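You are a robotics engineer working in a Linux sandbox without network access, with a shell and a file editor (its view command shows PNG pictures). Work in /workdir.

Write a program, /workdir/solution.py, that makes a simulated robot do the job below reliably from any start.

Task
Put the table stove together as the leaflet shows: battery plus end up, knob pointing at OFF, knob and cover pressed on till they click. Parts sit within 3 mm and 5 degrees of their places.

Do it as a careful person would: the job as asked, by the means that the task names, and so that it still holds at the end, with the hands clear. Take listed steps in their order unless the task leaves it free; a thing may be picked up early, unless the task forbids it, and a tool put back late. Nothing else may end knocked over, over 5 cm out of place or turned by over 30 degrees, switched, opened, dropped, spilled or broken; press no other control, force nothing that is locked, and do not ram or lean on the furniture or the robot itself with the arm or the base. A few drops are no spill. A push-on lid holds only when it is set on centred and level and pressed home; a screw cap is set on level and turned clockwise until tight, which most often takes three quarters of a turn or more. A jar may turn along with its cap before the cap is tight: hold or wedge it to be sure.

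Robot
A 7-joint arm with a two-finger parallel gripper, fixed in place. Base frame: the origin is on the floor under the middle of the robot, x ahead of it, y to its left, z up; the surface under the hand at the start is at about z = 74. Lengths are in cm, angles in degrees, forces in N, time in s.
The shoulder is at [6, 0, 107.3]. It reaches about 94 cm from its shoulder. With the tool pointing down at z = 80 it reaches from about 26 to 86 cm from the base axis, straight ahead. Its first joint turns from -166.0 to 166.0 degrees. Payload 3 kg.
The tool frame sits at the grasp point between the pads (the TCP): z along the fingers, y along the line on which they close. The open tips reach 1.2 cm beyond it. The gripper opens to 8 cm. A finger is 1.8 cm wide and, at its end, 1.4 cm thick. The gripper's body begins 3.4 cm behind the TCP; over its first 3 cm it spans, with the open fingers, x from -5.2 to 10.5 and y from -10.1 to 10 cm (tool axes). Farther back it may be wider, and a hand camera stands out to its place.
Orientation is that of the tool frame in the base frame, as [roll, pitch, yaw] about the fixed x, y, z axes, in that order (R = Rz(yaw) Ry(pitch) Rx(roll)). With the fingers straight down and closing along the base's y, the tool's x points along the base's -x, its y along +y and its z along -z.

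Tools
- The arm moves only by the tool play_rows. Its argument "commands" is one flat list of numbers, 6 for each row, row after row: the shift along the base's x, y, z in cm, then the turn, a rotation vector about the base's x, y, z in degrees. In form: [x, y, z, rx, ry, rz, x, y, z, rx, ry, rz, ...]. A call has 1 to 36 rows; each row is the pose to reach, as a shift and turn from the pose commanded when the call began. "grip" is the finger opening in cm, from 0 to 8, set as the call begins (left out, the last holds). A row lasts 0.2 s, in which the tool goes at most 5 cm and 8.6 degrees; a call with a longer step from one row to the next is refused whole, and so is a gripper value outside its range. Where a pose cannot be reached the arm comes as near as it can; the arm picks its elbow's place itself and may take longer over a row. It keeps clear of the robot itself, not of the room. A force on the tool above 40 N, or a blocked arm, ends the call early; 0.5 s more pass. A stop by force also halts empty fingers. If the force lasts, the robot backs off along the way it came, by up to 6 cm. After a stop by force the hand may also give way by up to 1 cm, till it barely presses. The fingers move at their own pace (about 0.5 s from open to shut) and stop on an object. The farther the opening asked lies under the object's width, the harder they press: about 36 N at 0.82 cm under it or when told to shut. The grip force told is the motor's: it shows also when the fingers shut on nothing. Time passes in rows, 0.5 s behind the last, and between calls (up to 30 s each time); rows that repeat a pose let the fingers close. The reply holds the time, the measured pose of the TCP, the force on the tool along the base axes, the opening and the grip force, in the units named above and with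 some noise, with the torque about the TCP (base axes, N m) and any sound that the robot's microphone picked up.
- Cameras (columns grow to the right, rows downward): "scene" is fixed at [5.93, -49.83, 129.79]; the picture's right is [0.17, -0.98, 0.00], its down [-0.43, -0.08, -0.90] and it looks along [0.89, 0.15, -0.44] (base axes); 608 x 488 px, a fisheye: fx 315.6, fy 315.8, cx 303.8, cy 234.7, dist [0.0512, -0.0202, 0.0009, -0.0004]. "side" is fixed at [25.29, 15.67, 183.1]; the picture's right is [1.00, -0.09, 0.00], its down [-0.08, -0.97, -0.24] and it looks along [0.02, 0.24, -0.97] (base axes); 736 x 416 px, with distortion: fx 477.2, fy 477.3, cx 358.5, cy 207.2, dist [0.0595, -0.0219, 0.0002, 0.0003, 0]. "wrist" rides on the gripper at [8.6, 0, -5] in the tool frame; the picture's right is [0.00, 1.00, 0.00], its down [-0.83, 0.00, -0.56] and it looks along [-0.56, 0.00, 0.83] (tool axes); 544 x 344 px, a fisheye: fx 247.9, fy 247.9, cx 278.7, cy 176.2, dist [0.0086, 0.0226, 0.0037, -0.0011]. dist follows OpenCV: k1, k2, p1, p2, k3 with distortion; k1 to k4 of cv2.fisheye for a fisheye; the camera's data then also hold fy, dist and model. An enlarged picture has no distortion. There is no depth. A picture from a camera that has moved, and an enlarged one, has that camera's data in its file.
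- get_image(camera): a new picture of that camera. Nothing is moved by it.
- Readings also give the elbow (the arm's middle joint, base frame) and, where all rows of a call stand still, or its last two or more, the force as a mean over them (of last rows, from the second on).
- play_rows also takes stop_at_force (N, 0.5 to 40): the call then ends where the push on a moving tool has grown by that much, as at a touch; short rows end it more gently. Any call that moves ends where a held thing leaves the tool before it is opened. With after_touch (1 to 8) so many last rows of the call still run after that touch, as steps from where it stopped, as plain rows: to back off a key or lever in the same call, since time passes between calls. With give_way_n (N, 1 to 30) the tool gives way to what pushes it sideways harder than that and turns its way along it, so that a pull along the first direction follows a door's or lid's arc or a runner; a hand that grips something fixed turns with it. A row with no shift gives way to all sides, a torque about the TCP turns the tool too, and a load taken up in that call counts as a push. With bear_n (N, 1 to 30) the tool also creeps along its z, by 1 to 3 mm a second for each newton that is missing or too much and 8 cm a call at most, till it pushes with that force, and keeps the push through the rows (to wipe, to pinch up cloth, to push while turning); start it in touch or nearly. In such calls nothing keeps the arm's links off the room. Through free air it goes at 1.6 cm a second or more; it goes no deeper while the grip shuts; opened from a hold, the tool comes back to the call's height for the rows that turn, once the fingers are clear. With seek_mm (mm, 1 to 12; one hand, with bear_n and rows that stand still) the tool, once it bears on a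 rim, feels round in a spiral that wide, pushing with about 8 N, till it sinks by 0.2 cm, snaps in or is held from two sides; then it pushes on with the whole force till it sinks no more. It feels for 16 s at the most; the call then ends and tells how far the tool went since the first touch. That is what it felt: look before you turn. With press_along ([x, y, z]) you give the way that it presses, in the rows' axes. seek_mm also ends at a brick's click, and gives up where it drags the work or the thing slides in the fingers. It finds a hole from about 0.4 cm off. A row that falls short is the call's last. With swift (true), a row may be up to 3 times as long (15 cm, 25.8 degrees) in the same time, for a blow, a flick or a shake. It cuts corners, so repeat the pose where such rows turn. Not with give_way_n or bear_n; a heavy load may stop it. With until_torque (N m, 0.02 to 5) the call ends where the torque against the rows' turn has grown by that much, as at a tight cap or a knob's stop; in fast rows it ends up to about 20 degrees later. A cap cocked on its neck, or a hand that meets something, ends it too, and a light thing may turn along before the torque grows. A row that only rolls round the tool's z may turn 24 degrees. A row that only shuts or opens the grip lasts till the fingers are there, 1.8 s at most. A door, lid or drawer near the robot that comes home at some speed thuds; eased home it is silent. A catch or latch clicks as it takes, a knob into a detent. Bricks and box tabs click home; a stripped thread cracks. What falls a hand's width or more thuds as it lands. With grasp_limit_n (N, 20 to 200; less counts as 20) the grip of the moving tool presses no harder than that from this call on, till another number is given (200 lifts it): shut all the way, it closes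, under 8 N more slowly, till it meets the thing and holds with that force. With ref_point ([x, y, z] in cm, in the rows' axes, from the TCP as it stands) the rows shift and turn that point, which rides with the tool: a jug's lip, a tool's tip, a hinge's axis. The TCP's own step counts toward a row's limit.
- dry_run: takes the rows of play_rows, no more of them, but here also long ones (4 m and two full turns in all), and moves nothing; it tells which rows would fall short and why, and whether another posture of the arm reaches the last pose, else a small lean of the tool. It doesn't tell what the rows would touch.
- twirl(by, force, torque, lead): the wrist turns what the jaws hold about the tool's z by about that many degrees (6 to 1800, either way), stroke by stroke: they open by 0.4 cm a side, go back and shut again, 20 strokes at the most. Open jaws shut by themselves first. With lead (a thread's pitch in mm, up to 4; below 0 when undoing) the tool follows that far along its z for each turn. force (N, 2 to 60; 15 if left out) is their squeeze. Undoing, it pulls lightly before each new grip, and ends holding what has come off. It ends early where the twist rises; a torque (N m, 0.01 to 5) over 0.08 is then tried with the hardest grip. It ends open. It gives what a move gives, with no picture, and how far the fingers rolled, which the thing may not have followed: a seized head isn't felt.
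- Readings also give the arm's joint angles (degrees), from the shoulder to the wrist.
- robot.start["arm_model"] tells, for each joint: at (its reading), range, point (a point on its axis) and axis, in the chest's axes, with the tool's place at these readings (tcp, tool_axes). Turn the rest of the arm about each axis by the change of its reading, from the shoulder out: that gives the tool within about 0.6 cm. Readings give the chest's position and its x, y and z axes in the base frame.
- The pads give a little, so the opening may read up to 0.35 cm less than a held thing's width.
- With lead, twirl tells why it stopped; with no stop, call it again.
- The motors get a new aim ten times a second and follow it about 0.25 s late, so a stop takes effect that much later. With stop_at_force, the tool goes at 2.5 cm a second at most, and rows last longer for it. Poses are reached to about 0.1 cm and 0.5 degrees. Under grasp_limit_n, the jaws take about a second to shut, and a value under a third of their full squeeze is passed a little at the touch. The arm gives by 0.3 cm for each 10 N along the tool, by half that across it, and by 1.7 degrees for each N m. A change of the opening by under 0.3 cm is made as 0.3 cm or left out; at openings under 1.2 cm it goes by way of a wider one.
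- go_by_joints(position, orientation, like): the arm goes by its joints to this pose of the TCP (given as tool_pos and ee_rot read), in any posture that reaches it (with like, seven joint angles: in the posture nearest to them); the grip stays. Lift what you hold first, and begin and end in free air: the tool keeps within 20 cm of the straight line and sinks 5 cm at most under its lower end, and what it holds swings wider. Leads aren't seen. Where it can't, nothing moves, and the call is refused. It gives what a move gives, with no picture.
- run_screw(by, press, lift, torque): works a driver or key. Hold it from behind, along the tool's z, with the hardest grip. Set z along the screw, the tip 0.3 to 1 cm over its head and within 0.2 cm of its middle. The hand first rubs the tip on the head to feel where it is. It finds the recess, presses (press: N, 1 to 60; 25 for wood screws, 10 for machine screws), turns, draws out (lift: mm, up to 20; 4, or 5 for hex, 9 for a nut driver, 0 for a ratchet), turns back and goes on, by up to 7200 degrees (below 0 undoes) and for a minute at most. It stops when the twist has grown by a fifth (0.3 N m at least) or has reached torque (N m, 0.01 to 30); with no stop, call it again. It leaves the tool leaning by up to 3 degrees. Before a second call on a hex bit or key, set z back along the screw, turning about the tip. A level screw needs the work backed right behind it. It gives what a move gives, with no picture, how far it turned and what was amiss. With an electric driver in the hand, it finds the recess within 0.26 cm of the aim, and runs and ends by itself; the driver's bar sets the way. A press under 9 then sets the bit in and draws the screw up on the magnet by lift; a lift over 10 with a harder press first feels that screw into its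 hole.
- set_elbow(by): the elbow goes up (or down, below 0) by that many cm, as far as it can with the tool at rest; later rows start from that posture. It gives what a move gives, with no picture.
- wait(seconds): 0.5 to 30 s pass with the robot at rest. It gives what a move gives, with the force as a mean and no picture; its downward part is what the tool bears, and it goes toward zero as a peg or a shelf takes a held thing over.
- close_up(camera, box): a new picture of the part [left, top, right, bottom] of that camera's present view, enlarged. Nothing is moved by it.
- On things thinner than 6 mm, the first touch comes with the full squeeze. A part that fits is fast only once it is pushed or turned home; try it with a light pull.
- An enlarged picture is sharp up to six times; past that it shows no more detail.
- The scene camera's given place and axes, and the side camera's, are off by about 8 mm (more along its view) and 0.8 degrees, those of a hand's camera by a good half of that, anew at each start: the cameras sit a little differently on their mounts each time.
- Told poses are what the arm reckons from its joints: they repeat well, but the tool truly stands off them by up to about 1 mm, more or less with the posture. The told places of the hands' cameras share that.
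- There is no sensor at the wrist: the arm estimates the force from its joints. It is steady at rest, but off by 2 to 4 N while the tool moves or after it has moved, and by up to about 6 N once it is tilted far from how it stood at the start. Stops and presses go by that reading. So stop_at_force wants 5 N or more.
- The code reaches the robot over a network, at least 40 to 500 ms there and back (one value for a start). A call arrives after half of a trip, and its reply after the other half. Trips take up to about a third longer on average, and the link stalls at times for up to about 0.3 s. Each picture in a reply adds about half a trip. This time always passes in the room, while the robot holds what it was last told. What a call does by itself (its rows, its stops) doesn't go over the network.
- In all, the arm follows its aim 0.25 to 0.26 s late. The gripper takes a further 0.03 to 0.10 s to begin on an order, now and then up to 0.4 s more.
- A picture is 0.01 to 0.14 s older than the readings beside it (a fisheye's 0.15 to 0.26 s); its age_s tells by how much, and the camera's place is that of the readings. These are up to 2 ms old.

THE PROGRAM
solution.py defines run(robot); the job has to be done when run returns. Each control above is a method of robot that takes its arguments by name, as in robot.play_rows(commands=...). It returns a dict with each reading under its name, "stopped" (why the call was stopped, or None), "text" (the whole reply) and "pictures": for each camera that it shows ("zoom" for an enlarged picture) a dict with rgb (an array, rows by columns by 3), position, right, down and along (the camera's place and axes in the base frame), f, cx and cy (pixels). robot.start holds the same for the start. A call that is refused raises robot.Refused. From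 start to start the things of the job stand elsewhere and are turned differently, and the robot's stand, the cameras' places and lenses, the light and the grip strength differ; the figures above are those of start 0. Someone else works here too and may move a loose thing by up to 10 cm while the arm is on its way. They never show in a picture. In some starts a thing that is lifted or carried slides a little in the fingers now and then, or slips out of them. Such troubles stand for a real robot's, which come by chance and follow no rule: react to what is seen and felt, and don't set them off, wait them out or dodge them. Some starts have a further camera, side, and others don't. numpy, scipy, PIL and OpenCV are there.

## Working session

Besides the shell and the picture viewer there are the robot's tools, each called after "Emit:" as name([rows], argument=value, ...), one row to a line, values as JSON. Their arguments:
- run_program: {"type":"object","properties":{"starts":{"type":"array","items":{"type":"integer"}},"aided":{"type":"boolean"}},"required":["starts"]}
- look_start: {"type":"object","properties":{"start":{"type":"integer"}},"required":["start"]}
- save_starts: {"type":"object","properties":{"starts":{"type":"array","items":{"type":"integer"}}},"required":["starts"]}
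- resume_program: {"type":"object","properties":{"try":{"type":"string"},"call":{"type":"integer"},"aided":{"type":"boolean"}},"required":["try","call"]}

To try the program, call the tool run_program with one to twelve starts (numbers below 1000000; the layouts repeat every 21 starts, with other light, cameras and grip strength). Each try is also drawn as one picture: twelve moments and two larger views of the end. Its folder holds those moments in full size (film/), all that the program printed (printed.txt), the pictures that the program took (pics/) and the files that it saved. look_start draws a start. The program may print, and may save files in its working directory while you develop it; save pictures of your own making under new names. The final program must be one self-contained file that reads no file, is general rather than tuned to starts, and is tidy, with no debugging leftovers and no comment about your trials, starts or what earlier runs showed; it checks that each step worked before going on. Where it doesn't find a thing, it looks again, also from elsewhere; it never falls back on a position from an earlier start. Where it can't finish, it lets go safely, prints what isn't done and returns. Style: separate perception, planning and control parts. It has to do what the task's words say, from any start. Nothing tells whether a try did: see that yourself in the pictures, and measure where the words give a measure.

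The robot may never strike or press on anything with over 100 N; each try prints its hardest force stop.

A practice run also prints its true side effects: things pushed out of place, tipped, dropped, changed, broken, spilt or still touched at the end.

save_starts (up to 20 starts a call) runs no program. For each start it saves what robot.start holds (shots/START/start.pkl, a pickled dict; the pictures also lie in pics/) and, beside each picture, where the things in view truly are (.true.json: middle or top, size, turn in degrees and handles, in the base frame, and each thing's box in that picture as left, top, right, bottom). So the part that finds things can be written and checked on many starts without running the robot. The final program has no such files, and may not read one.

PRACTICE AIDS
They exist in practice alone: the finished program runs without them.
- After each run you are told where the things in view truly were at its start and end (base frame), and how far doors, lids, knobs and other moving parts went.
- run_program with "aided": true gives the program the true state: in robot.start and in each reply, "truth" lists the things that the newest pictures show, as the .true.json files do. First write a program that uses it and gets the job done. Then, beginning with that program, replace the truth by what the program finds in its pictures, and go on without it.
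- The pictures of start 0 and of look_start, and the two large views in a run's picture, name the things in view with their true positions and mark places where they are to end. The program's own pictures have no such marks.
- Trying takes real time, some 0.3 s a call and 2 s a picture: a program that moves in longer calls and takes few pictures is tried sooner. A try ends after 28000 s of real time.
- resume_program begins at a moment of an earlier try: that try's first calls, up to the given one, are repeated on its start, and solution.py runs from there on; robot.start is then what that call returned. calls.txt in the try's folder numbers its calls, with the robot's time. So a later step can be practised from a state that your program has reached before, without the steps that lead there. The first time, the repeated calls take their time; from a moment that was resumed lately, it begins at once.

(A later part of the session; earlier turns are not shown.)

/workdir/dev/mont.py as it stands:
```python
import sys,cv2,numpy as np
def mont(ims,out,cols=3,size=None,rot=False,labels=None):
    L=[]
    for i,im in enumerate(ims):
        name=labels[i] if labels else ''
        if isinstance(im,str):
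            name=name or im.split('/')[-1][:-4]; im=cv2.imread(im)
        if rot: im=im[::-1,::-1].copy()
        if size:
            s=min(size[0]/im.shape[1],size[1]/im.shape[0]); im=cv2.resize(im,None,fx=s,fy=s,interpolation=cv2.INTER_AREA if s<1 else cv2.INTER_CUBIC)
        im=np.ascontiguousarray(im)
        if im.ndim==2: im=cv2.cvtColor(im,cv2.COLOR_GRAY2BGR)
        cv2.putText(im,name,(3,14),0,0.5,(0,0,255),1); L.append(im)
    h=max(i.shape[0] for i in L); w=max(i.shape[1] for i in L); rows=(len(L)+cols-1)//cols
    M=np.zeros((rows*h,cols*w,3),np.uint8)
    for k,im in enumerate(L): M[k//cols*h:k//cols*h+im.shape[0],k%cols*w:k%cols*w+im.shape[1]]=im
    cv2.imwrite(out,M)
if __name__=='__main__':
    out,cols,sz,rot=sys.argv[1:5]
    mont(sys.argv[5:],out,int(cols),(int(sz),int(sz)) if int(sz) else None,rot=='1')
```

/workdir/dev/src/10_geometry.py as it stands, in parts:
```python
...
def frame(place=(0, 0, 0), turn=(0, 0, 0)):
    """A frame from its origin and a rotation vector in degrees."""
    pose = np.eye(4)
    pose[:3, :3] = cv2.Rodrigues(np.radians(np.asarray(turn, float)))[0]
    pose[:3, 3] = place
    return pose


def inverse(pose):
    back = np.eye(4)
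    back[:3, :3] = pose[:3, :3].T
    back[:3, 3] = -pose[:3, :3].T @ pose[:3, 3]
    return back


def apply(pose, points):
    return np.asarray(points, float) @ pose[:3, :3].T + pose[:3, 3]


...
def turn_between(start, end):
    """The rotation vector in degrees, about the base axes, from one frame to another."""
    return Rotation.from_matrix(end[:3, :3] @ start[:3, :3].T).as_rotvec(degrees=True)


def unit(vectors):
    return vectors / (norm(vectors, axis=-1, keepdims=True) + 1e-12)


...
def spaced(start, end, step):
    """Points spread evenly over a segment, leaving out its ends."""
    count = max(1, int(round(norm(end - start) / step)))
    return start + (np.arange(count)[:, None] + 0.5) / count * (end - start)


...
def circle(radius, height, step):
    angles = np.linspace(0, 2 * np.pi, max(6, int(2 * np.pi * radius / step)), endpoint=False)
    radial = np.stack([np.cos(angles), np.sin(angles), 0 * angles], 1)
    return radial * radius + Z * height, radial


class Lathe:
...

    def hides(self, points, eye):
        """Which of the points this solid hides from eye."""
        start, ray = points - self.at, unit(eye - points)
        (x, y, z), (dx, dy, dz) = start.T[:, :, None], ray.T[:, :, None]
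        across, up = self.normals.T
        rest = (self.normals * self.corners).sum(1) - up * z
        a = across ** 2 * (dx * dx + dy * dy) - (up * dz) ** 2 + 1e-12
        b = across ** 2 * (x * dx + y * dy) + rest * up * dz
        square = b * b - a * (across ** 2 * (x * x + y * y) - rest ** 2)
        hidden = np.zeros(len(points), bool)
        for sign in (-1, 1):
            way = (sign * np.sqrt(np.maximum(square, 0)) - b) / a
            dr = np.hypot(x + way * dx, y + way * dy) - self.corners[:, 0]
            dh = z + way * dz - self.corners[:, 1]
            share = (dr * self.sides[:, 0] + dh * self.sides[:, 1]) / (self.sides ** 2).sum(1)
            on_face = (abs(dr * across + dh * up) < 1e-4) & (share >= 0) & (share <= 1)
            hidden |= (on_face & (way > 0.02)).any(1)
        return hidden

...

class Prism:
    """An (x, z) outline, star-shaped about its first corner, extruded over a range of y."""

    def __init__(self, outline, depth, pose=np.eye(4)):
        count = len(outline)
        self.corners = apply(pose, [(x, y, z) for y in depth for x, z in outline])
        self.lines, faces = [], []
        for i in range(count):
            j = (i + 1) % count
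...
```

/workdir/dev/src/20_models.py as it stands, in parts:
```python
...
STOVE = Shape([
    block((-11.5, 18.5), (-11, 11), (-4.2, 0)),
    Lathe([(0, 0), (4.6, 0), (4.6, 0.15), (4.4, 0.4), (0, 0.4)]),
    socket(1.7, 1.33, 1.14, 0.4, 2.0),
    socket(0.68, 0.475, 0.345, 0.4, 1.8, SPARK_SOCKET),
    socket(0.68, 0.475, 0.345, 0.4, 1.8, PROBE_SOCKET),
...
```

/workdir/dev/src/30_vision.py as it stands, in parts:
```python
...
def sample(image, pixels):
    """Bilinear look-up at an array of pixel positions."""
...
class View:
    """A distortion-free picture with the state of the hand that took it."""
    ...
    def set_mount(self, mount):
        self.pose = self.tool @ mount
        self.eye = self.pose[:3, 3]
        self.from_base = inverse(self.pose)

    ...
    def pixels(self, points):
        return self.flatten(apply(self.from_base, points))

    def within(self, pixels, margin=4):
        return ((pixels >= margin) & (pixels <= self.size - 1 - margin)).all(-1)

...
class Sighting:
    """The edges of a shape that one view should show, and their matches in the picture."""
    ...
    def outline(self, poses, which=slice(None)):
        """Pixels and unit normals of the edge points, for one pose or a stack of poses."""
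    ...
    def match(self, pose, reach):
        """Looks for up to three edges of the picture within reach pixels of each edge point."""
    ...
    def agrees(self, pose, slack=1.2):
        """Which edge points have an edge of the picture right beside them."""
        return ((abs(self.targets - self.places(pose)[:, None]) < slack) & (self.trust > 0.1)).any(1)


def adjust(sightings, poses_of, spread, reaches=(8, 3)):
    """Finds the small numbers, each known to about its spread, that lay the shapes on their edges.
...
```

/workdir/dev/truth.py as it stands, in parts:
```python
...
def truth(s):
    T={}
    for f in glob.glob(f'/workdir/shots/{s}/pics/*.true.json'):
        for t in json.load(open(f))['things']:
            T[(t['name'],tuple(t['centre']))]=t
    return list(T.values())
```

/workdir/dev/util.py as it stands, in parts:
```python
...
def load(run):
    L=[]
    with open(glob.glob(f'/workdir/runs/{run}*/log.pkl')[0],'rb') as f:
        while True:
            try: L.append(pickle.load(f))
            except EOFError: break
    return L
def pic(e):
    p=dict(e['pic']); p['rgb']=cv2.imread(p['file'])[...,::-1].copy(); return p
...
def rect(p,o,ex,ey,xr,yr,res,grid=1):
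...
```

Emit:
run_program(starts=[32,33,34,35,36,37,38,39,40,41], aided=true)

```text
start 32: the program ran to its end; ended at 44 s after 57 calls; force stops 0; side effects: none; picture: runs/012_start32/film.png
truly, at the start (base frame, cm): table stove middle [39.6, 46.9, 77.5], turned -44.0 degrees; igniter middle [27.0, 37.1, 76.2], turned 47.0 degrees; flame probe middle [56.7, 28.0, 77.4], turned -54.0 degrees; burner head middle [5.9, 76.2, 76.3], turned 163.0 degrees; flame ring middle [13.7, 50.4, 74.7], turned -127.0 degrees; centre cap middle [62.7, 14.6, 75.2], turned 155.0 degrees; drip pan middle [19.4, 67.4, 75.0], turned -50.0 degrees; support fin middle [59.8, 37.7, 78.7], turned 46.0 degrees; support fin middle [63.4, 34.3, 78.7], turned 46.0 degrees; support fin middle [67.0, 30.8, 78.7], turned 46.0 degrees; support fin middle [70.6, 27.4, 78.7], turned 46.0 degrees; battery middle [8.0, 55.5, 77.1], turned 178.0 degrees; battery cover middle [55.5, 16.8, 75.4], turned -23.0 degrees; stove knob middle [43.4, 18.8, 75.4], turned 103.0 degrees; parts stand middle [63.3, 30.6, 75.2], turned -44.0 degrees
truly, at the end (base frame, cm): table stove middle [39.6, 46.9, 77.5], turned -44.0 degrees; igniter middle [27.0, 37.1, 76.2], turned 47.0 degrees; flame probe middle [56.7, 28.0, 77.4], turned -54.0 degrees; burner head middle [5.9, 76.2, 76.3], turned 163.0 degrees; flame ring middle [13.7, 50.4, 74.7], turned -127.0 degrees; centre cap middle [62.7, 14.6, 75.2], turned 155.0 degrees; drip pan middle [19.4, 67.4, 75.0], turned -50.0 degrees; support fin middle [59.8, 37.7, 78.7], turned 46.0 degrees; support fin middle [63.4, 34.3, 78.7], turned 46.0 degrees; support fin middle [67.0, 30.8, 78.7], turned 46.0 degrees; support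 fin middle [70.6, 27.4, 78.7], turned 46.0 degrees; battery middle [8.0, 55.5, 77.1], turned 178.0 degrees; battery cover middle [55.5, 16.8, 75.4], turned -23.0 degrees; stove knob middle [43.4, 18.8, 75.4], turned 103.0 degrees; leaflet middle [58.1, 66.5, 87.3], turned -48.0 degrees; parts stand middle [63.3, 30.6, 75.2], turned -44.0 degrees

start 33: the program ran to its end; ended at 63 s after 57 calls; force stops 0; side effects: none; picture: runs/012_start33/film.png
truly, at the start (base frame, cm): table stove middle [55.6, 14.1, 77.5], turned -89.0 degrees; igniter middle [76.4, -12.7, 76.2], turned 54.0 degrees; flame probe middle [59.5, -32.7, 76.4], turned 175.0 degrees; burner head middle [45.4, 58.4, 76.3], turned -29.0 degrees; flame ring middle [54.8, 57.5, 74.7], turned -73.0 degrees; centre cap middle [37.2, -7.7, 75.2], turned 142.0 degrees; drip pan middle [57.0, 42.5, 75.0], turned -111.0 degrees; support fin middle [64.1, -7.7, 78.7], turned -1.0 degrees; support fin middle [64.0, -12.7, 78.7], turned -1.0 degrees; support fin middle [63.9, -17.7, 78.7], turned -1.0 degrees; support fin middle [63.9, -22.7, 78.7], turned -1.0 degrees; battery middle [43.6, 49.2, 77.1], turned 79.0 degrees; battery cover middle [43.1, -28.9, 75.4], turned 18.0 degrees; stove knob middle [44.7, -11.5, 75.4], turned -97.0 degrees; parts stand middle [61.3, -15.2, 75.2], turned -91.0 degrees
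truly, at the end (base frame, cm): table stove middle [55.6, 14.1, 77.5], turned -89.0 degrees; igniter middle [76.4, -12.7, 76.2], turned 54.0 degrees; flame probe middle [59.5, -32.7, 76.4], turned 175.0 degrees; burner head middle [45.4, 58.4, 76.3], turned -29.0 degrees; flame ring middle [54.8, 57.5, 74.7], turned -73.0 degrees; centre cap middle [37.2, -7.7, 75.2], turned 142.0 degrees; drip pan middle [57.0, 42.5, 75.0], turned -111.0 degrees; support fin middle [64.1, -7.7, 78.7], turned -1.0 degrees; support fin middle [64.0, -12.7, 78.7], turned -1.0 degrees; support fin middle [63.9, -17.7, 78.7], turned -1.0 degrees; support fin middle [63.9, -22.7, 78.7], turned -1.0 degrees; battery middle [43.6, 49.2, 77.1], turned 79.0 degrees; battery cover middle [43.1, -28.9, 75.4], turned 18.0 degrees; stove knob middle [44.7, -11.5, 75.4], turned -97.0 degrees; leaflet middle [86.6, 17.1, 87.3], turned -73.0 degrees; parts stand middle [61.3, -15.2, 75.2], turned -91.0 degrees

start 34: the program ran to its end; ended at 69 s after 56 calls; force stops 0; side effects: none; picture: runs/012_start34/film.png
truly, at the start (base frame, cm): table stove middle [41.6, 48.6, 77.5], turned -45.0 degrees; igniter middle [55.0, 27.8, 76.2], turned -98.0 degrees; flame probe middle [70.4, 39.9, 77.4], turned -119.0 degrees; burner head middle [13.7, 57.1, 76.3], turned 63.0 degrees; flame ring middle [4.5, 73.0, 74.7], turned -56.0 degrees; centre cap middle [78.0, 16.1, 75.2], turned 45.0 degrees; drip pan middle [29.8, 71.9, 75.0], turned -47.0 degrees; support fin middle [61.8, 40.9, 78.7], turned 55.0 degrees; support fin middle [65.9, 38.0, 78.7], turned 55.0 degrees; support fin middle [70.0, 35.1, 78.7], turned 55.0 degrees; support fin middle [74.0, 32.2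, 78.7], turned 55.0 degrees; battery middle [10.9, 67.4, 77.1], turned 120.0 degrees; battery cover middle [59.5, 16.4, 75.4], turned 17.0 degrees; stove knob middle [52.3, 24.0, 75.4], turned 125.0 degrees
truly, at the end (base frame, cm): table stove middle [41.6, 48.6, 77.5], turned -45.0 degrees; igniter middle [55.0, 27.8, 76.2], turned -98.0 degrees; flame probe middle [70.4, 39.9, 77.4], turned -119.0 degrees; burner head middle [13.7, 57.1, 76.3], turned 63.0 degrees; flame ring middle [4.5, 73.0, 74.7], turned -56.0 degrees; centre cap middle [78.0, 16.1, 75.2], turned 45.0 degrees; drip pan middle [29.8, 71.9, 75.0], turned -47.0 degrees; support fin middle [61.8, 40.9, 78.7], turned 55.0 degrees; support fin middle [65.9, 38.0, 78.7], turned 55.0 degrees; support fin middle [70.0, 35.1, 78.7], turned 55.0 degrees; support fin middle [74.0, 32.2, 78.7], turned 55.0 degrees; battery middle [10.9, 67.4, 77.1], turned 120.0 degrees; battery cover middle [59.5, 16.4, 75.4], turned 17.0 degrees; stove knob middle [52.3, 24.0, 75.4], turned 125.0 degrees; leaflet middle [67.9, 64.7, 87.3], turned -47.0 degrees; parts stand middle [66.4, 34.3, 75.2], turned -35.0 degrees

start 35: the program ran to its end; ended at 45 s after 57 calls; force stops 0; side effects: none; picture: runs/012_start35/film.png
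truly, at the start (base frame, cm): table stove middle [43.9, 41.7, 77.5], turned -43.0 degrees; igniter middle [68.7, 13.6, 77.2], turned 72.0 degrees; flame probe middle [56.5, 11.8, 76.4], turned 96.0 degrees; burner head middle [13.3, 80.2, 76.3], turned 123.0 degrees; flame ring middle [11.1, 59.3, 74.7], turned 142.0 degrees; centre cap middle [68.4, 36.7, 75.2], turned -30.0 degrees; drip pan middle [27.7, 69.5, 75.0], turned -155.0 degrees; support fin middle [64.2, 26.9, 78.7], turned 49.0 degrees; support fin middle [68.0, 23.6, 78.7], turned 49.0 degrees; support fin middle [71.8, 20.4, 78.7], turned 49.0 degrees; support fin middle [75.6, 17.1, 78.7], turned 49.0 degrees; battery middle [18.7, 46.8, 77.1], turned -14.0 degrees; battery cover middle [62.6, 6.8, 75.4], turned -77.0 degrees; stove knob middle [48.9, 13.8, 75.4], turned -144.0 degrees; parts stand middle [68.1, 20.0, 75.2], turned -41.0 degrees
truly, at the end (base frame, cm): table stove middle [43.9, 41.7, 77.5], turned -43.0 degrees; igniter middle [68.7, 13.6, 77.2], turned 72.0 degrees; flame probe middle [56.5, 11.8, 76.4], turned 96.0 degrees; burner head middle [13.3, 80.2, 76.3], turned 123.0 degrees; flame ring middle [11.1, 59.3, 74.7], turned 142.0 degrees; centre cap middle [68.4, 36.7, 75.2], turned -30.0 degrees; drip pan middle [27.7, 69.5, 75.0], turned -155.0 degrees; support fin middle [64.2, 26.9, 78.7], turned 49.0 degrees; support fin middle [68.0, 23.6, 78.7], turned 49.0 degrees; support fin middle [71.8, 20.4, 78.7], turned 49.0 degrees; support fin middle [75.6, 17.1, 78.7], turned 49.0 degrees; battery middle [18.7, 46.8, 77.1], turned -14.0 degrees; battery cover middle [62.6, 6.8, 75.4], turned -77.0 degrees; stove knob middle [48.9, 13.8, 75.4], turned -144.0 degrees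; leaflet middle [63.5, 66.6, 87.3], turned -43.0 degrees; parts stand middle [68.1, 20.0, 75.2], turned -41.0 degrees

start 36: the program ran to its end; ended at 43 s after 53 calls; force stops 0; side effects: none; picture: runs/012_start36/film.png
truly, at the start (base frame, cm): table stove middle [38.3, 38.3, 77.5], turned -45.0 degrees; igniter middle [57.1, 3.9, 76.2], turned -34.0 degrees; flame probe middle [58.4, 8.4, 76.4], turned 32.0 degrees; burner head middle [16.3, 74.3, 76.3], turned 164.0 degrees; flame ring middle [4.0, 59.9, 74.7], turned -106.0 degrees; centre cap middle [71.0, 9.0, 75.2], turned 55.0 degrees; drip pan middle [23.8, 59.4, 75.0], turned -51.0 degrees; support fin middle [59.3, 29.6, 78.7], turned 40.0 degrees; support fin middle [62.5, 25.7, 78.7], turned 40.0 degrees; support fin middle [65.7, 21.9, 78.7], turned 40.0 degrees; support fin middle [68.9, 18.0, 78.7], turned 40.0 degrees; battery middle [13.1, 42.8, 77.1], turned 149.0 degrees; battery cover middle [49.6, 12.0, 75.4], turned -132.0 degrees; stove knob middle [42.2, 14.7, 75.4], turned -14.0 degrees
truly, at the end (base frame, cm): table stove middle [38.3, 38.3, 77.5], turned -45.0 degrees; igniter middle [57.1, 3.9, 76.2], turned -34.0 degrees; flame probe middle [58.4, 8.4, 76.4], turned 32.0 degrees; burner head middle [16.3, 74.3, 76.3], turned 164.0 degrees; flame ring middle [4.0, 59.9, 74.7], turned -106.0 degrees; centre cap middle [71.0, 9.0, 75.2], turned 55.0 degrees; drip pan middle [23.8, 59.4, 75.0], turned -51.0 degrees; support fin middle [59.3, 29.6, 78.7], turned 40.0 degrees; support fin middle [62.5, 25.7, 78.7], turned 40.0 degrees; support fin middle [65.7, 21.9, 78.7], turned 40.0 degrees; support fin middle [68.9, 18.0, 78.7], turned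 40.0 degrees; battery middle [13.1, 42.8, 77.1], turned 149.0 degrees; battery cover middle [49.6, 12.0, 75.4], turned -132.0 degrees; stove knob middle [42.2, 14.7, 75.4], turned -14.0 degrees; leaflet middle [67.4, 51.0, 87.3], turned -55.0 degrees; parts stand middle [62.0, 22.1, 75.2], turned -50.0 degrees

start 37: the program ran to its end; ended at 56 s after 53 calls; force stops 0; side effects: none; picture: runs/012_start37/film.png
truly, at the start (base frame, cm): table stove middle [42.9, 36.5, 77.5], turned -39.0 degrees; igniter middle [86.4, 37.8, 76.2], turned -18.0 degrees; flame probe middle [64.8, 39.3, 76.4], turned 17.0 degrees; burner head middle [22.3, 46.1, 76.3], turned -45.0 degrees; flame ring middle [16.3, 52.0, 74.7], turned 85.0 degrees; centre cap middle [58.4, 10.4, 75.2], turned -132.0 degrees; drip pan middle [29.6, 62.6, 75.0], turned -47.0 degrees; support fin middle [65.0, 27.8, 78.7], turned 44.0 degrees; support fin middle [68.4, 24.2, 78.7], turned 44.0 degrees; support fin middle [71.9, 20.6, 78.7], turned 44.0 degrees; support fin middle [75.4, 17.0, 78.7], turned 44.0 degrees; battery middle [11.6, 62.1, 77.1], turned -165.0 degrees; battery cover middle [70.7, 1.0, 75.4], turned -71.0 degrees; stove knob middle [52.2, 13.1, 75.4], turned -14.0 degrees; parts stand middle [68.2, 20.5, 75.2], turned -46.0 degrees
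truly, at the end (base frame, cm): table stove middle [42.9, 36.5, 77.5], turned -39.0 degrees; igniter middle [86.4, 37.8, 76.2], turned -18.0 degrees; flame probe middle [64.8, 39.3, 76.4], turned 17.0 degrees; burner head middle [22.3, 46.1, 76.3], turned -45.0 degrees; flame ring middle [16.3, 52.0, 74.7], turned 85.0 degrees; centre cap middle [58.4, 10.4, 75.2], turned -132.0 degrees; drip pan middle [29.6, 62.6, 75.0], turned -47.0 degrees; support fin middle [65.0, 27.8, 78.7], turned 44.0 degrees; support fin middle [68.4, 24.2, 78.7], turned 44.0 degrees; support fin middle [71.9, 20.6, 78.7], turned 44.0 degrees; support fin middle [75.4, 17.0, 78.7], turned 44.0 degrees; battery middle [11.6, 62.1, 77.1], turned -165.0 degrees; battery cover middle [70.7, 1.0, 75.4], turned -71.0 degrees; stove knob middle [52.2, 13.1, 75.4], turned -14.0 degrees; leaflet middle [69.4, 55.3, 87.3], turned -47.0 degrees; parts stand middle [68.2, 20.5, 75.2], turned -46.0 degrees

start 38: the program ran to its end; ended at 56 s after 57 calls; force stops 0; side effects: none; picture: runs/012_start38/film.png
truly, at the start (base frame, cm): table stove middle [38.0, 38.0, 77.5], turned -45.0 degrees; igniter middle [56.7, 10.5, 76.2], turned 59.0 degrees; flame probe middle [68.6, 29.1, 76.4], turned 85.0 degrees; burner head middle [9.7, 47.5, 76.3], turned 108.0 degrees; flame ring middle [1.8, 69.2, 74.7], turned -33.0 degrees; centre cap middle [48.4, 17.1, 75.2], turned -137.0 degrees; drip pan middle [22.5, 57.1, 75.0], turned 137.0 degrees; support fin middle [58.1, 27.7, 78.7], turned 45.0 degrees; support fin middle [61.7, 24.2, 78.7], turned 45.0 degrees; support fin middle [65.2, 20.6, 78.7], turned 45.0 degrees; support fin middle [68.7, 17.1, 78.7],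 turned 45.0 degrees; battery middle [35.4, 66.7, 77.1], turned 42.0 degrees; battery cover middle [57.1, 1.5, 75.4], turned -85.0 degrees; stove knob middle [41.8, 15.1, 75.4], turned -142.0 degrees; parts stand middle [61.5, 20.5, 75.2], turned -45.0 degrees
truly, at the end (base frame, cm): table stove middle [38.0, 38.0, 77.5], turned -45.0 degrees; igniter middle [56.7, 10.5, 76.2], turned 59.0 degrees; flame probe middle [68.6, 29.1, 76.4], turned 85.0 degrees; burner head middle [9.7, 47.5, 76.3], turned 108.0 degrees; flame ring middle [1.8, 69.2, 74.7], turned -33.0 degrees; centre cap middle [48.4, 17.1, 75.2], turned -137.0 degrees; drip pan middle [22.5, 57.1, 75.0], turned 137.0 degrees; support fin middle [58.1, 27.7, 78.7], turned 45.0 degrees; support fin middle [61.7, 24.2, 78.7], turned 45.0 degrees; support fin middle [65.2, 20.6, 78.7], turned 45.0 degrees; support fin middle [68.7, 17.1, 78.7], turned 45.0 degrees; battery middle [35.4, 66.7, 77.1], turned 42.0 degrees; battery cover middle [57.1, 1.5, 75.4], turned -85.0 degrees; stove knob middle [41.8, 15.1, 75.4], turned -142.0 degrees; leaflet middle [60.7, 62.5, 87.3], turned -48.0 degrees; parts stand middle [61.5, 20.5, 75.2], turned -45.0 degrees

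start 39: the program ran to its end; ended at 53 s after 53 calls; force stops 0; side effects: none; picture: runs/012_start39/film.png
truly, at the start (base frame, cm): table stove middle [27.7, 44.1, 77.5], turned 134.0 degrees; igniter middle [46.2, 50.5, 76.2], turned -178.0 degrees; flame probe middle [56.6, 8.7, 76.4], turned 96.0 degrees; burner head middle [5.8, 55.9, 76.3], turned -26.0 degrees; flame ring middle [0.6, 67.2, 74.7], turned -79.0 degrees; centre cap middle [39.0, 29.0, 75.2], turned 3.0 degrees; drip pan middle [18.6, 78.4, 75.0], turned -32.0 degrees; support fin middle [50.6, 36.4, 78.7], turned 46.0 degrees; support fin middle [54.2, 33.0, 78.7], turned 46.0 degrees; support fin middle [57.8, 29.5, 78.7], turned 46.0 degrees; support fin middle [61.4, 26.1, 78.7], turned 46.0 degrees; battery middle [-6.5, 62.4, 77.1], turned 90.0 degrees; battery cover middle [43.3, 14.8, 75.4], turned -19.0 degrees; stove knob middle [37.1, 22.5, 75.4], turned -151.0 degrees; leaflet middle [52.4, 63.9, 87.3], turned -50.0 degrees; parts stand middle [54.1, 29.3, 75.2], turned -44.0 degrees
truly, at the end (base frame, cm): table stove middle [27.7, 44.1, 77.5], turned 134.0 degrees; igniter middle [46.2, 50.5, 76.2], turned -178.0 degrees; flame probe middle [56.6, 8.7, 76.4], turned 96.0 degrees; burner head middle [5.8, 55.9, 76.3], turned -26.0 degrees; flame ring middle [0.6, 67.2, 74.7], turned -79.0 degrees; centre cap middle [39.0, 29.0, 75.2], turned 3.0 degrees; drip pan middle [18.6, 78.4, 75.0], turned -32.0 degrees; support fin middle [50.6, 36.4, 78.7], turned 46.0 degrees; support fin middle [54.2, 33.0, 78.7], turned 46.0 degrees; support fin middle [57.8, 29.5, 78.7], turned 46.0 degrees; support fin middle [61.4, 26.1, 78.7], turned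 46.0 degrees; battery middle [-6.5, 62.4, 77.1], turned 90.0 degrees; battery cover middle [43.3, 14.8, 75.4], turned -19.0 degrees; stove knob middle [37.1, 22.5, 75.4], turned -151.0 degrees; leaflet middle [52.4, 63.9, 87.3], turned -50.0 degrees; parts stand middle [54.1, 29.3, 75.2], turned -44.0 degrees

start 40: the program ran to its end; ended at 58 s after 53 calls; force stops 0; side effects: none; picture: runs/012_start40/film.png
truly, at the start (base frame, cm): table stove middle [43.7, 43.9, 77.5], turned -32.0 degrees; igniter middle [77.3, 38.0, 76.2], turned 92.0 degrees; flame probe middle [83.4, 18.2, 76.4], turned 11.0 degrees; burner head middle [8.9, 75.7, 76.3], turned -121.0 degrees; flame ring middle [10.7, 61.1, 74.7], turned 127.0 degrees; centre cap middle [73.5, 39.5, 75.2], turned -138.0 degrees; drip pan middle [27.7, 68.5, 75.0], turned -33.0 degrees; support fin middle [65.2, 34.8, 78.7], turned 45.0 degrees; support fin middle [68.7, 31.3, 78.7], turned 45.0 degrees; support fin middle [72.3, 27.7, 78.7], turned 45.0 degrees; support fin middle [75.8, 24.2, 78.7], turned 45.0 degrees; battery middle [25.3, 86.6, 77.1], turned -77.0 degrees; battery cover middle [63.9, 15.1, 75.4], turned 64.0 degrees; stove knob middle [53.4, 22.6, 75.4], turned -144.0 degrees; parts stand middle [68.6, 27.6, 75.2], turned -45.0 degrees
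truly, at the end (base frame, cm): table stove middle [43.7, 43.9, 77.5], turned -32.0 degrees; igniter middle [77.3, 38.0, 76.2], turned 92.0 degrees; flame probe middle [83.4, 18.2, 76.4], turned 11.0 degrees; burner head middle [8.9, 75.7, 76.3], turned -121.0 degrees; flame ring middle [10.7, 61.1, 74.7], turned 127.0 degrees; centre cap middle [73.5, 39.5, 75.2], turned -138.0 degrees; drip pan middle [27.7, 68.5, 75.0], turned -33.0 degrees; support fin middle [65.2, 34.8, 78.7], turned 45.0 degrees; support fin middle [68.7, 31.3, 78.7], turned 45.0 degrees; support fin middle [72.3, 27.7, 78.7], turned 45.0 degrees; support fin middle [75.8, 24.2, 78.7], turned 45.0 degrees; battery middle [25.3, 86.6, 77.1], turned -77.0 degrees; battery cover middle [63.9, 15.1, 75.4], turned 64.0 degrees; stove knob middle [53.4, 22.6, 75.4], turned -144.0 degrees; leaflet middle [70.0, 66.2, 87.3], turned -37.0 degrees; parts stand middle [68.6, 27.6, 75.2], turned -45.0 degrees

start 41: the program ran to its end; ended at 56 s after 57 calls; force stops 0; side effects: none; picture: runs/012_start41/film.png
truly, at the start (base frame, cm): table stove middle [29.9, 40.8, 77.5], turned -132.0 degrees; igniter middle [27.4, 17.1, 76.2], turned 5.0 degrees; flame probe middle [39.2, 10.7, 76.4], turned -136.0 degrees; burner head middle [5.7, 55.1, 76.3], turned -18.0 degrees; flame ring middle [-4.9, 79.5, 74.7], turned 77.0 degrees; centre cap middle [44.0, 12.6, 75.2], turned -33.0 degrees; drip pan middle [14.2, 66.3, 75.0], turned 44.0 degrees; support fin middle [44.8, 30.6, 78.7], turned 45.0 degrees; support fin middle [48.4, 27.1, 78.7], turned 45.0 degrees; support fin middle [51.9, 23.6, 78.7], turned 45.0 degrees; support fin middle [55.4, 20.0, 78.7],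 turned 45.0 degrees; battery middle [9.3, 47.4, 77.1], turned 61.0 degrees; battery cover middle [50.9, 3.5, 75.4], turned -102.0 degrees; stove knob middle [38.4, 17.3, 75.4], turned -137.0 degrees; parts stand middle [48.2, 23.4, 75.2], turned -45.0 degrees
truly, at the end (base frame, cm): table stove middle [29.9, 40.8, 77.5], turned -132.0 degrees; igniter middle [27.4, 17.1, 76.2], turned 5.0 degrees; flame probe middle [39.2, 10.7, 76.4], turned -136.0 degrees; burner head middle [5.7, 55.1, 76.3], turned -18.0 degrees; flame ring middle [-4.9, 79.5, 74.7], turned 77.0 degrees; centre cap middle [44.0, 12.6, 75.2], turned -33.0 degrees; drip pan middle [14.2, 66.3, 75.0], turned 44.0 degrees; support fin middle [44.8, 30.6, 78.7], turned 45.0 degrees; support fin middle [48.4, 27.1, 78.7], turned 45.0 degrees; support fin middle [51.9, 23.6, 78.7], turned 45.0 degrees; support fin middle [55.4, 20.0, 78.7], turned 45.0 degrees; battery middle [9.3, 47.4, 77.1], turned 61.0 degrees; battery cover middle [50.9, 3.5, 75.4], turned -102.0 degrees; stove knob middle [38.4, 17.3, 75.4], turned -137.0 degrees; leaflet middle [46.7, 68.2, 87.3], turned -52.0 degrees; parts stand middle [48.2, 23.4, 75.2], turned -45.0 degrees
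```

```bash
cd /workdir && cat > dev/data.py <<'E'
from util import *
import os,time
for f in sorted(glob.glob('/workdir/dev/src/*.py')): exec(compile(open(f).read(),f,'exec'))
M0=frame((8.6,0,-5)); M0[:3,:3]=Rotation.from_matrix([[0,-.8268,-.5625],[1,0,0],[0,-.5625,.8268]]).as_matrix()
RUNS=['010_start0']+[f'011_start{s}' for s in range(22,32)]+[f'012_start{s}' for s in range(32,42)]
def toolof(e):
    T=np.eye(4); T[:3,:3]=Rotation.from_euler('xyz',e['ee_rot'],degrees=True).as_matrix(); T[:3,3]=e['tool_pos']; return T
def viewof(e,M=M0): return View(pic(e),toolof(e),e['gripper_width'],M)
class Data:
    def __init__(s,i):
        s.run=RUNS[i]; s.L=[e for e in load(s.run) if 'pic' in e]; s.T=pickle.load(open(f'/workdir/runs/{s.run}/truth.pkl','rb')); s.t={t['name']:t for t in s.T}
        s.start=pickle.load(open(f'/workdir/runs/{s.run}/start.pkl','rb'))
        f=f'/workdir/tmp/mount{i}.npy'; s.M=np.load(f) if os.path.exists(f) else M0
    def views(s,*tags,M=None): return [viewof(e,s.M if M is None else M) for e in s.L if e['tag'] in tags]
    def pose(s,name):
        t=s.t[name]; p=frame((*t['centre'][:2],t['foot_top_z'][0]),Z*t['yaw'])
        if name=='table stove': p=p@frame((-3.5,-1.3,5))
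        if name=='parts stand': p=p@frame(turn=-90*Z)
        if name=='stove knob': p=p@frame(turn=90*Z)
        return p
E
cat > /tmp/p.py <<'E'
import sys; sys.path.insert(0,'/workdir/dev')
from data import *
ims=[]
for i in (1,5,7,8,12,16,19,20):
    D=Data(i); xs=np.arange(-30,130,.4); ys=np.arange(130,-70,-.4) if i not in(7,8,12) else np.arange(100,-100,-.4)
    ys=ys[30:430]
    P=np.dstack([*np.meshgrid(xs,ys),np.full((len(ys),len(xs)),74.)]); best=np.full(P.shape[:2],1e9); im=np.zeros(P.shape,np.uint8)
    for v in D.views('wide'):
        u=v.pixels(P); c=abs(u[...,0]-v.centre[0])+1e9*~v.within(u); k=c<best; best[k]=c[k]; im[k]=sample(v.bytes,u)[k]
    im=im[...,::-1].copy()
    for x in range(-20,130,20):
        for y in range(-80,130,20): cv2.circle(im,(int((x-xs[0])/.4),int((ys[0]-y)/.4)),3 if x==y==0 else 1,(0,255,0),-1)
    ims.append(im)
mont(ims,'/workdir/tmp/a.png',4,labels=list('1 5 7 8 12 16 19 20'.split()))
E
python /tmp/p.py
```

```text
(no output)
```

View /workdir/tmp/a.png

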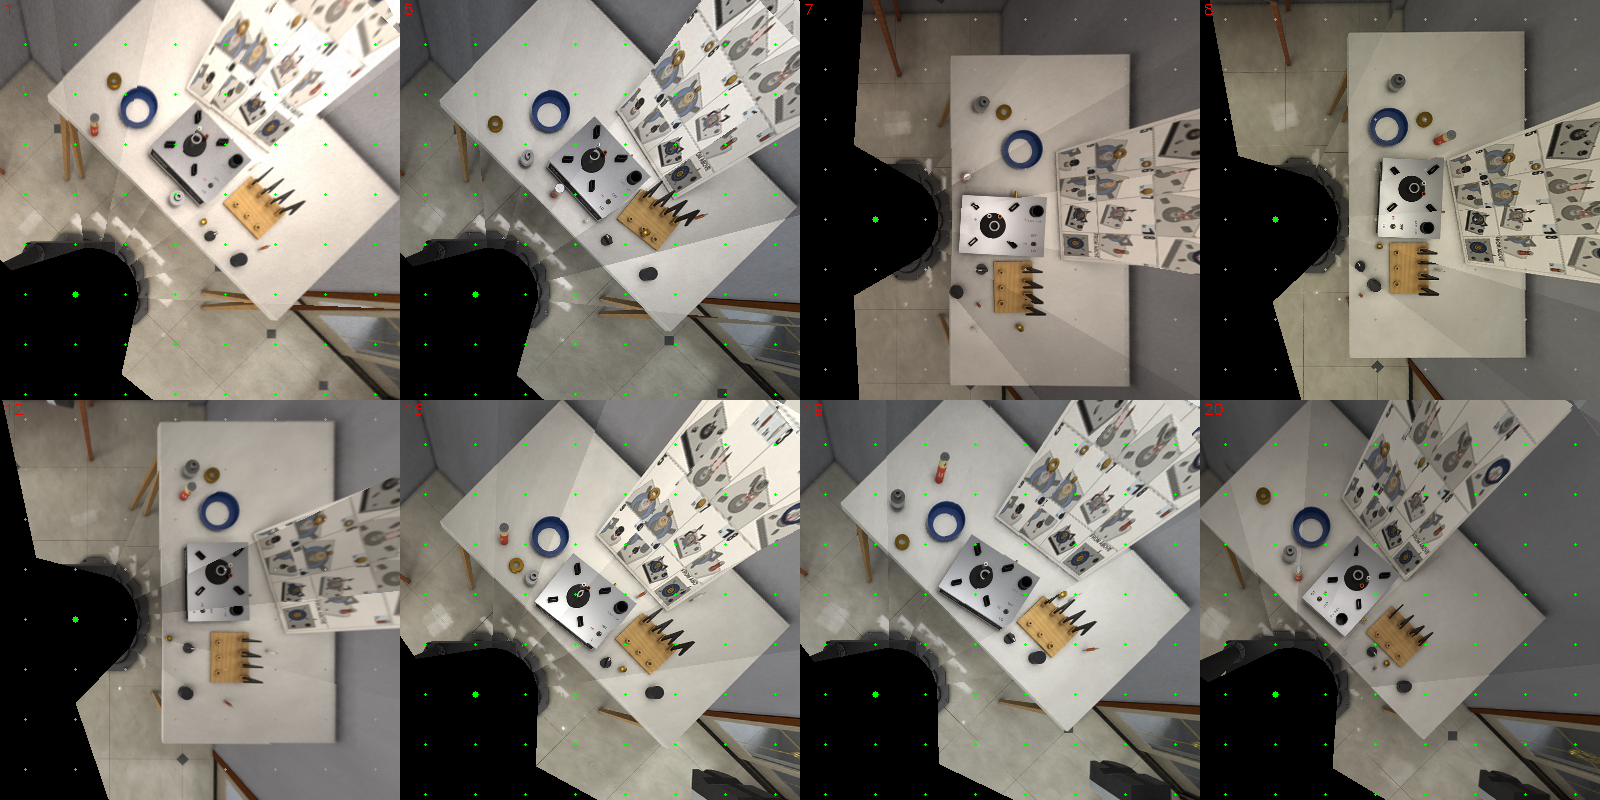

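```bash
cd /workdir && cat > dev/t_cal.py <<'E'
from data import *
def calibrate(views,pose,M,reaches):
    for v in views: v.set_mount(M)
    S=[Sighting(v,STOVE,pose) for v in views]
    def mount_of(n): return M@frame(n[:3],n[3:6])
    def stove_of(n): return pose@frame(n[6:9],Z*n[9])
    def poses_of(n):
        return [v.pose@inverse(v.tool@frame(e[:3],e[3:])@mount_of(n))@stove_of(n) for v,e in zip(views,n[10:].reshape(-1,6))]
    n=adjust(S,poses_of,[.4]*3+[.6]*3+[.5,.5,.15,1]+([.03]*3+[.04]*3)*len(views),reaches)
    ag=[s.agrees(p).mean() for s,p in zip(S,poses_of(n))]
    return mount_of(n),stove_of(n),np.array(ag),n[10:].reshape(-1,6)
for i in range(21):
    t=time.time(); D=Data(i); V=D.views('cal','table stove',M=M0); P=D.pose('table stove')
    M,Q,ag,e=calibrate(V,P,M0,(14,8,5)); M,Q,ag,e=calibrate(V,Q,M,(4,2))
    np.save(f'/workdir/tmp/mount{i}.npy',M)
    print(i,M[:3,3],turn_between(M0,M).round(2),(Q-P)[:3,3].round(2),ag.round(2),e.std(0).round(3)[:3].max(),round(time.time()-t,1))
E
cd dev && python t_cal.py; python - <<'E'
from data import *
mont([(255*(Data(i).views('fingers')[k].bytes[...,::-1]/255)**.6).astype(np.uint8) for i,k in((1,2),(7,2),(5,1))],'/workdir/tmp/a.png',3,rot=True)
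E
```

```text
0 [ 8.407  0.02  -4.881] [-0.55 -0.18  0.28] [-0.04 -0.04  0.04] [0.81 0.84 0.85 0.79 0.87 0.8 ] 0.017 0.6
1 [ 8.072 -0.062 -5.096] [0.48 0.13 0.25] [ 0.08 -0.02 -0.06] [0.77 0.81 0.84 0.74 0.84 0.76] 0.016 0.6
2 [ 8.459 -0.245 -5.229] [ 0.21 -0.29  0.3 ] [-0.04  0.02 -0.06] [0.88 0.8  0.84 0.81 0.89 0.83] 0.02 0.6
3 [ 8.782 -0.054 -4.714] [ 0.09 -0.04  0.35] [ 0.05 -0.02 -0.04] [0.87 0.84 0.84 0.81 0.9  0.84] 0.014 0.6
4 [ 8.473  0.001 -5.415] [-0.02 -0.13 -0.87] [-0.12 -0.07  0.02] [0.78 0.77 0.83 0.77 0.83 0.75] 0.038 0.6
5 [ 8.597  0.122 -4.795] [ 0.31  0.26 -0.17] [0.01 0.04 0.02] [0.81 0.86 0.83 0.8  0.89 0.79] 0.018 0.6
6 [ 8.613  0.152 -4.36 ] [ 0.15 -0.   -0.05] [-0.04  0.02 -0.05] [0.81 0.8  0.82 0.76 0.88 0.78] 0.012 0.6
7 [ 9.234  0.083 -5.616] [ 0.09  0.93 -0.22] [-0.07 -0.03  0.08] [0.83 0.83 0.79 0.8  0.87 0.86] 0.033 0.6
8 [ 8.306 -0.137 -4.911] [-0.21  0.24  0.12] [ 0.04 -0.01 -0.03] [0.81 0.83 0.86 0.82 0.89 0.83] 0.018 0.6
9 [ 8.672  0.771 -4.624] [0.35 0.15 0.07] [ 0.02  0.12 -0.02] [0.81 0.78 0.85 0.82 0.88 0.81] 0.017 0.6
10 [ 9.331  0.413 -5.995] [ 0.33  0.12 -0.14] [0.04 0.05 0.03] [0.85 0.86 0.82 0.79 0.84 0.78] 0.012 0.6
11 [ 8.975  0.08  -5.24 ] [ 0.39 -0.14 -0.23] [-0.09 -0.01  0.03] [0.81 0.84 0.81 0.77 0.82 0.77] 0.018 0.6
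12 [ 8.823 -0.335 -5.567] [ 0.3  -0.05 -0.1 ] [0.07 0.04 0.03] [0.84 0.78 0.82 0.76 0.83 0.75] 0.01 0.6
13 [ 8.943  0.161 -5.506] [-0.18  0.11  0.37] [ 0.01  0.04 -0.11] [0.79 0.78 0.85 0.79 0.82 0.85] 0.018 0.6
14 [ 8.726  0.018 -5.461] [-0.26 -0.    0.08] [ 0.08 -0.07  0.06] [0.81 0.84 0.83 0.76 0.88 0.81] 0.013 0.6
15 [ 9.347 -0.122 -5.898] [ 0.15 -0.1  -0.26] [-0.05  0.08 -0.03] [0.88 0.85 0.81 0.81 0.83 0.81] 0.015 0.6
16 [ 8.318 -0.107 -4.968] [-0.24 -0.26  0.23] [-0.02  0.05  0.08] [0.83 0.84 0.87 0.82 0.87 0.81] 0.015 0.6
17 [ 8.413 -0.406 -5.268] [-0.01 -0.11 -0.01] [-0.01  0.03 -0.06] [0.82 0.77 0.85 0.77 0.85 0.75] 0.017 0.6
18 [ 8.675 -0.214 -5.046] [-0.07  0.39  0.29] [-0.04  0.02  0.09] [0.87 0.86 0.81 0.78 0.86 0.81] 0.014 0.6
19 [ 8.465  0.197 -5.286] [ 0.36 -0.01 -0.21] [0.06 0.06 0.03] [0.82 0.81 0.86 0.79 0.86 0.81] 0.013 0.6
20 [ 8.739 -0.177 -5.831] [ 0.    0.21 -0.35] [-0.05 -0.05  0.02] [0.85 0.87 0.8  0.76 0.86 0.85] 0.014 0.6
```

View /workdir/tmp/a.png

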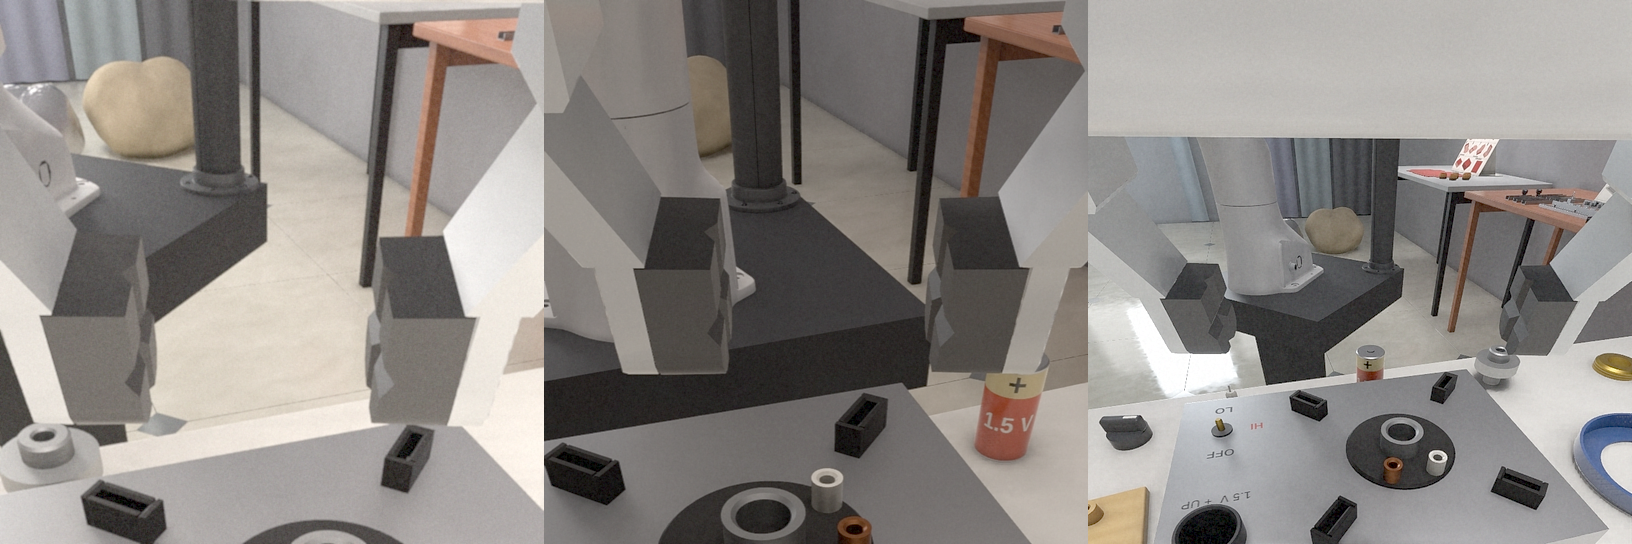

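```bash
cd /workdir && python - <<'E'
p='dev/src/10_geometry.py'; s=open(p).read()
old=s[s.index('class Prism:'):s.index('    def hides(self, points, eye):\n        faces')]
new='''class Wires:
    """Straight lines, each given by its two ends."""

    def __init__(self, ends):
        self.ends = np.array(ends, float)

    def edges(self, eye, step):
        points = [spaced(a, b, step) for a, b in self.ends]
        return np.vstack(points), np.repeat(unit(self.ends[:, 1] - self.ends[:, 0]), [len(p) for p in points], 0)

    def hides(self, points, eye):
        return np.zeros(len(points), bool)

    def skin(self, step):
        return self.edges(None, step)[0]


class Prism(Wires):
    """An (x, z) outline, star-shaped about its first corner, extruded over a range of y."""

    def __init__(self, outline, depth, pose=np.eye(4)):
        count = len(outline)
        self.corners = apply(pose, [(x, y, z) for y in depth for x, z in outline])
        lines, faces = [], []
        for i in range(count):
            j = (i + 1) % count
            lines += [(i, j), (i + count, j + count), (i, i + count)]
            faces += [(i, j, j + count), (i, j + count, i + count)]
            if 0 < i < count - 1:
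                faces += [(0, i, j), (count, i + count, j + count)]
        super().__init__(self.corners[np.array(lines)])
        self.faces = self.corners[np.array(faces)]

'''
open(p,'w').write(s.replace(old,new))
E
cat > dev/t_pad.py <<'E'
from data import *
def overlay(s,pose,scale=1,gamma=.65,im=None):
    if im is None:
        im=(255*(s.view.bytes[...,::-1]/255)**gamma).astype(np.uint8); im=cv2.resize(im,None,fx=scale,fy=scale,interpolation=cv2.INTER_CUBIC)
    s.match(pose,3); ok=s.agrees(pose)
    for u,o in zip(s.outline(pose)[0],ok): cv2.circle(im,tuple(np.round(((u+.5)*scale-.5)*8).astype(int).tolist()),6,(0,255,0) if o else (0,0,255),-1,cv2.LINE_AA,3)
    return im
for i,pts in((1,[(47,317),(140,317),(75,423),(150,423),(78,237),(139,237),(474,318),(381,318),(446,424),(371,424),(441,238),(381,238)]),(7,[(635-544,269),(716-544,269),(656-544,374),(723-544,374),(661-544,198),(717-544,198),(1021-544,268),(940-544,268),(1001-544,372),(934-544,372),(995-544,197),(940-544,197)])):
    D=Data(i); v=D.views('fingers')[2]; u=543-np.array(pts,float); r=np.c_[(u-v.centre)/v.focal,np.ones(len(u))]@D.M[:3,:3].T; x=np.array([.88]*4+[-.88]*2); x=np.r_[x,x]
    P=D.M[:3,3]+r*((x-D.M[0,3])/r[:,0])[:,None]; P[:,1]-=np.sign(P[:,1])*v.opening/2; print(v.opening); print(P.T)
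D=Data(0); t=D.t['leaflet']; print(t); P=frame((*t['centre'][:2],74),Z*t['yaw']); ims=[]
for v in D.views('wide')[2:4]:
    p=dict(rgb=v.bytes,position=v.eye,right=v.pose[:3,0],down=v.pose[:3,1],along=v.pose[:3,2],f=v.focal,cx=v.centre[0],cy=v.centre[1]); Q=P@frame((0,-9.65,.3),X*55)
    ims.append(rect(p,Q[:3,3],Q[:3,0],Q[:3,1],(-25,25),(-3,36),.07,5))
mont(ims,'/workdir/tmp/a.png',2)
print(sorted({tuple(Data(i).t['leaflet']['size']) for i in range(21)}))
E
cd dev; python t_pad.py
```

```text
2.99
[[ 0.88   0.88   0.88   0.88  -0.88  -0.88   0.88   0.88   0.88   0.88  -0.88  -0.88 ]
 [ 0.906 -0.136  0.932 -0.042  0.831  0.059 -0.905  0.144 -0.913  0.067 -0.783 -0.02 ]
 [-0.447 -0.453  1.061  1.057 -0.422 -0.427 -0.462 -0.456  1.055  1.06  -0.438 -0.433]]
3.01
[[ 0.88   0.88   0.88   0.88  -0.88  -0.88   0.88   0.88   0.88   0.88  -0.88  -0.88 ]
 [ 0.858 -0.147  0.894 -0.062  0.759 -0.014 -0.912  0.089 -1.003 -0.053 -0.833 -0.076]
 [-0.714 -0.718  0.841  0.837 -0.701 -0.703 -0.745 -0.741  0.786  0.79  -0.729 -0.727]]
{'name': 'leaflet', 'centre': [63.8, 57.0, 87.3], 'size': [42.0, 19.3, 26.5], 'yaw': -49.0, 'tilt': 0, 'foot_top_z': [74.0, 100.5]}
[(42.0, 19.3, 26.5)]
```

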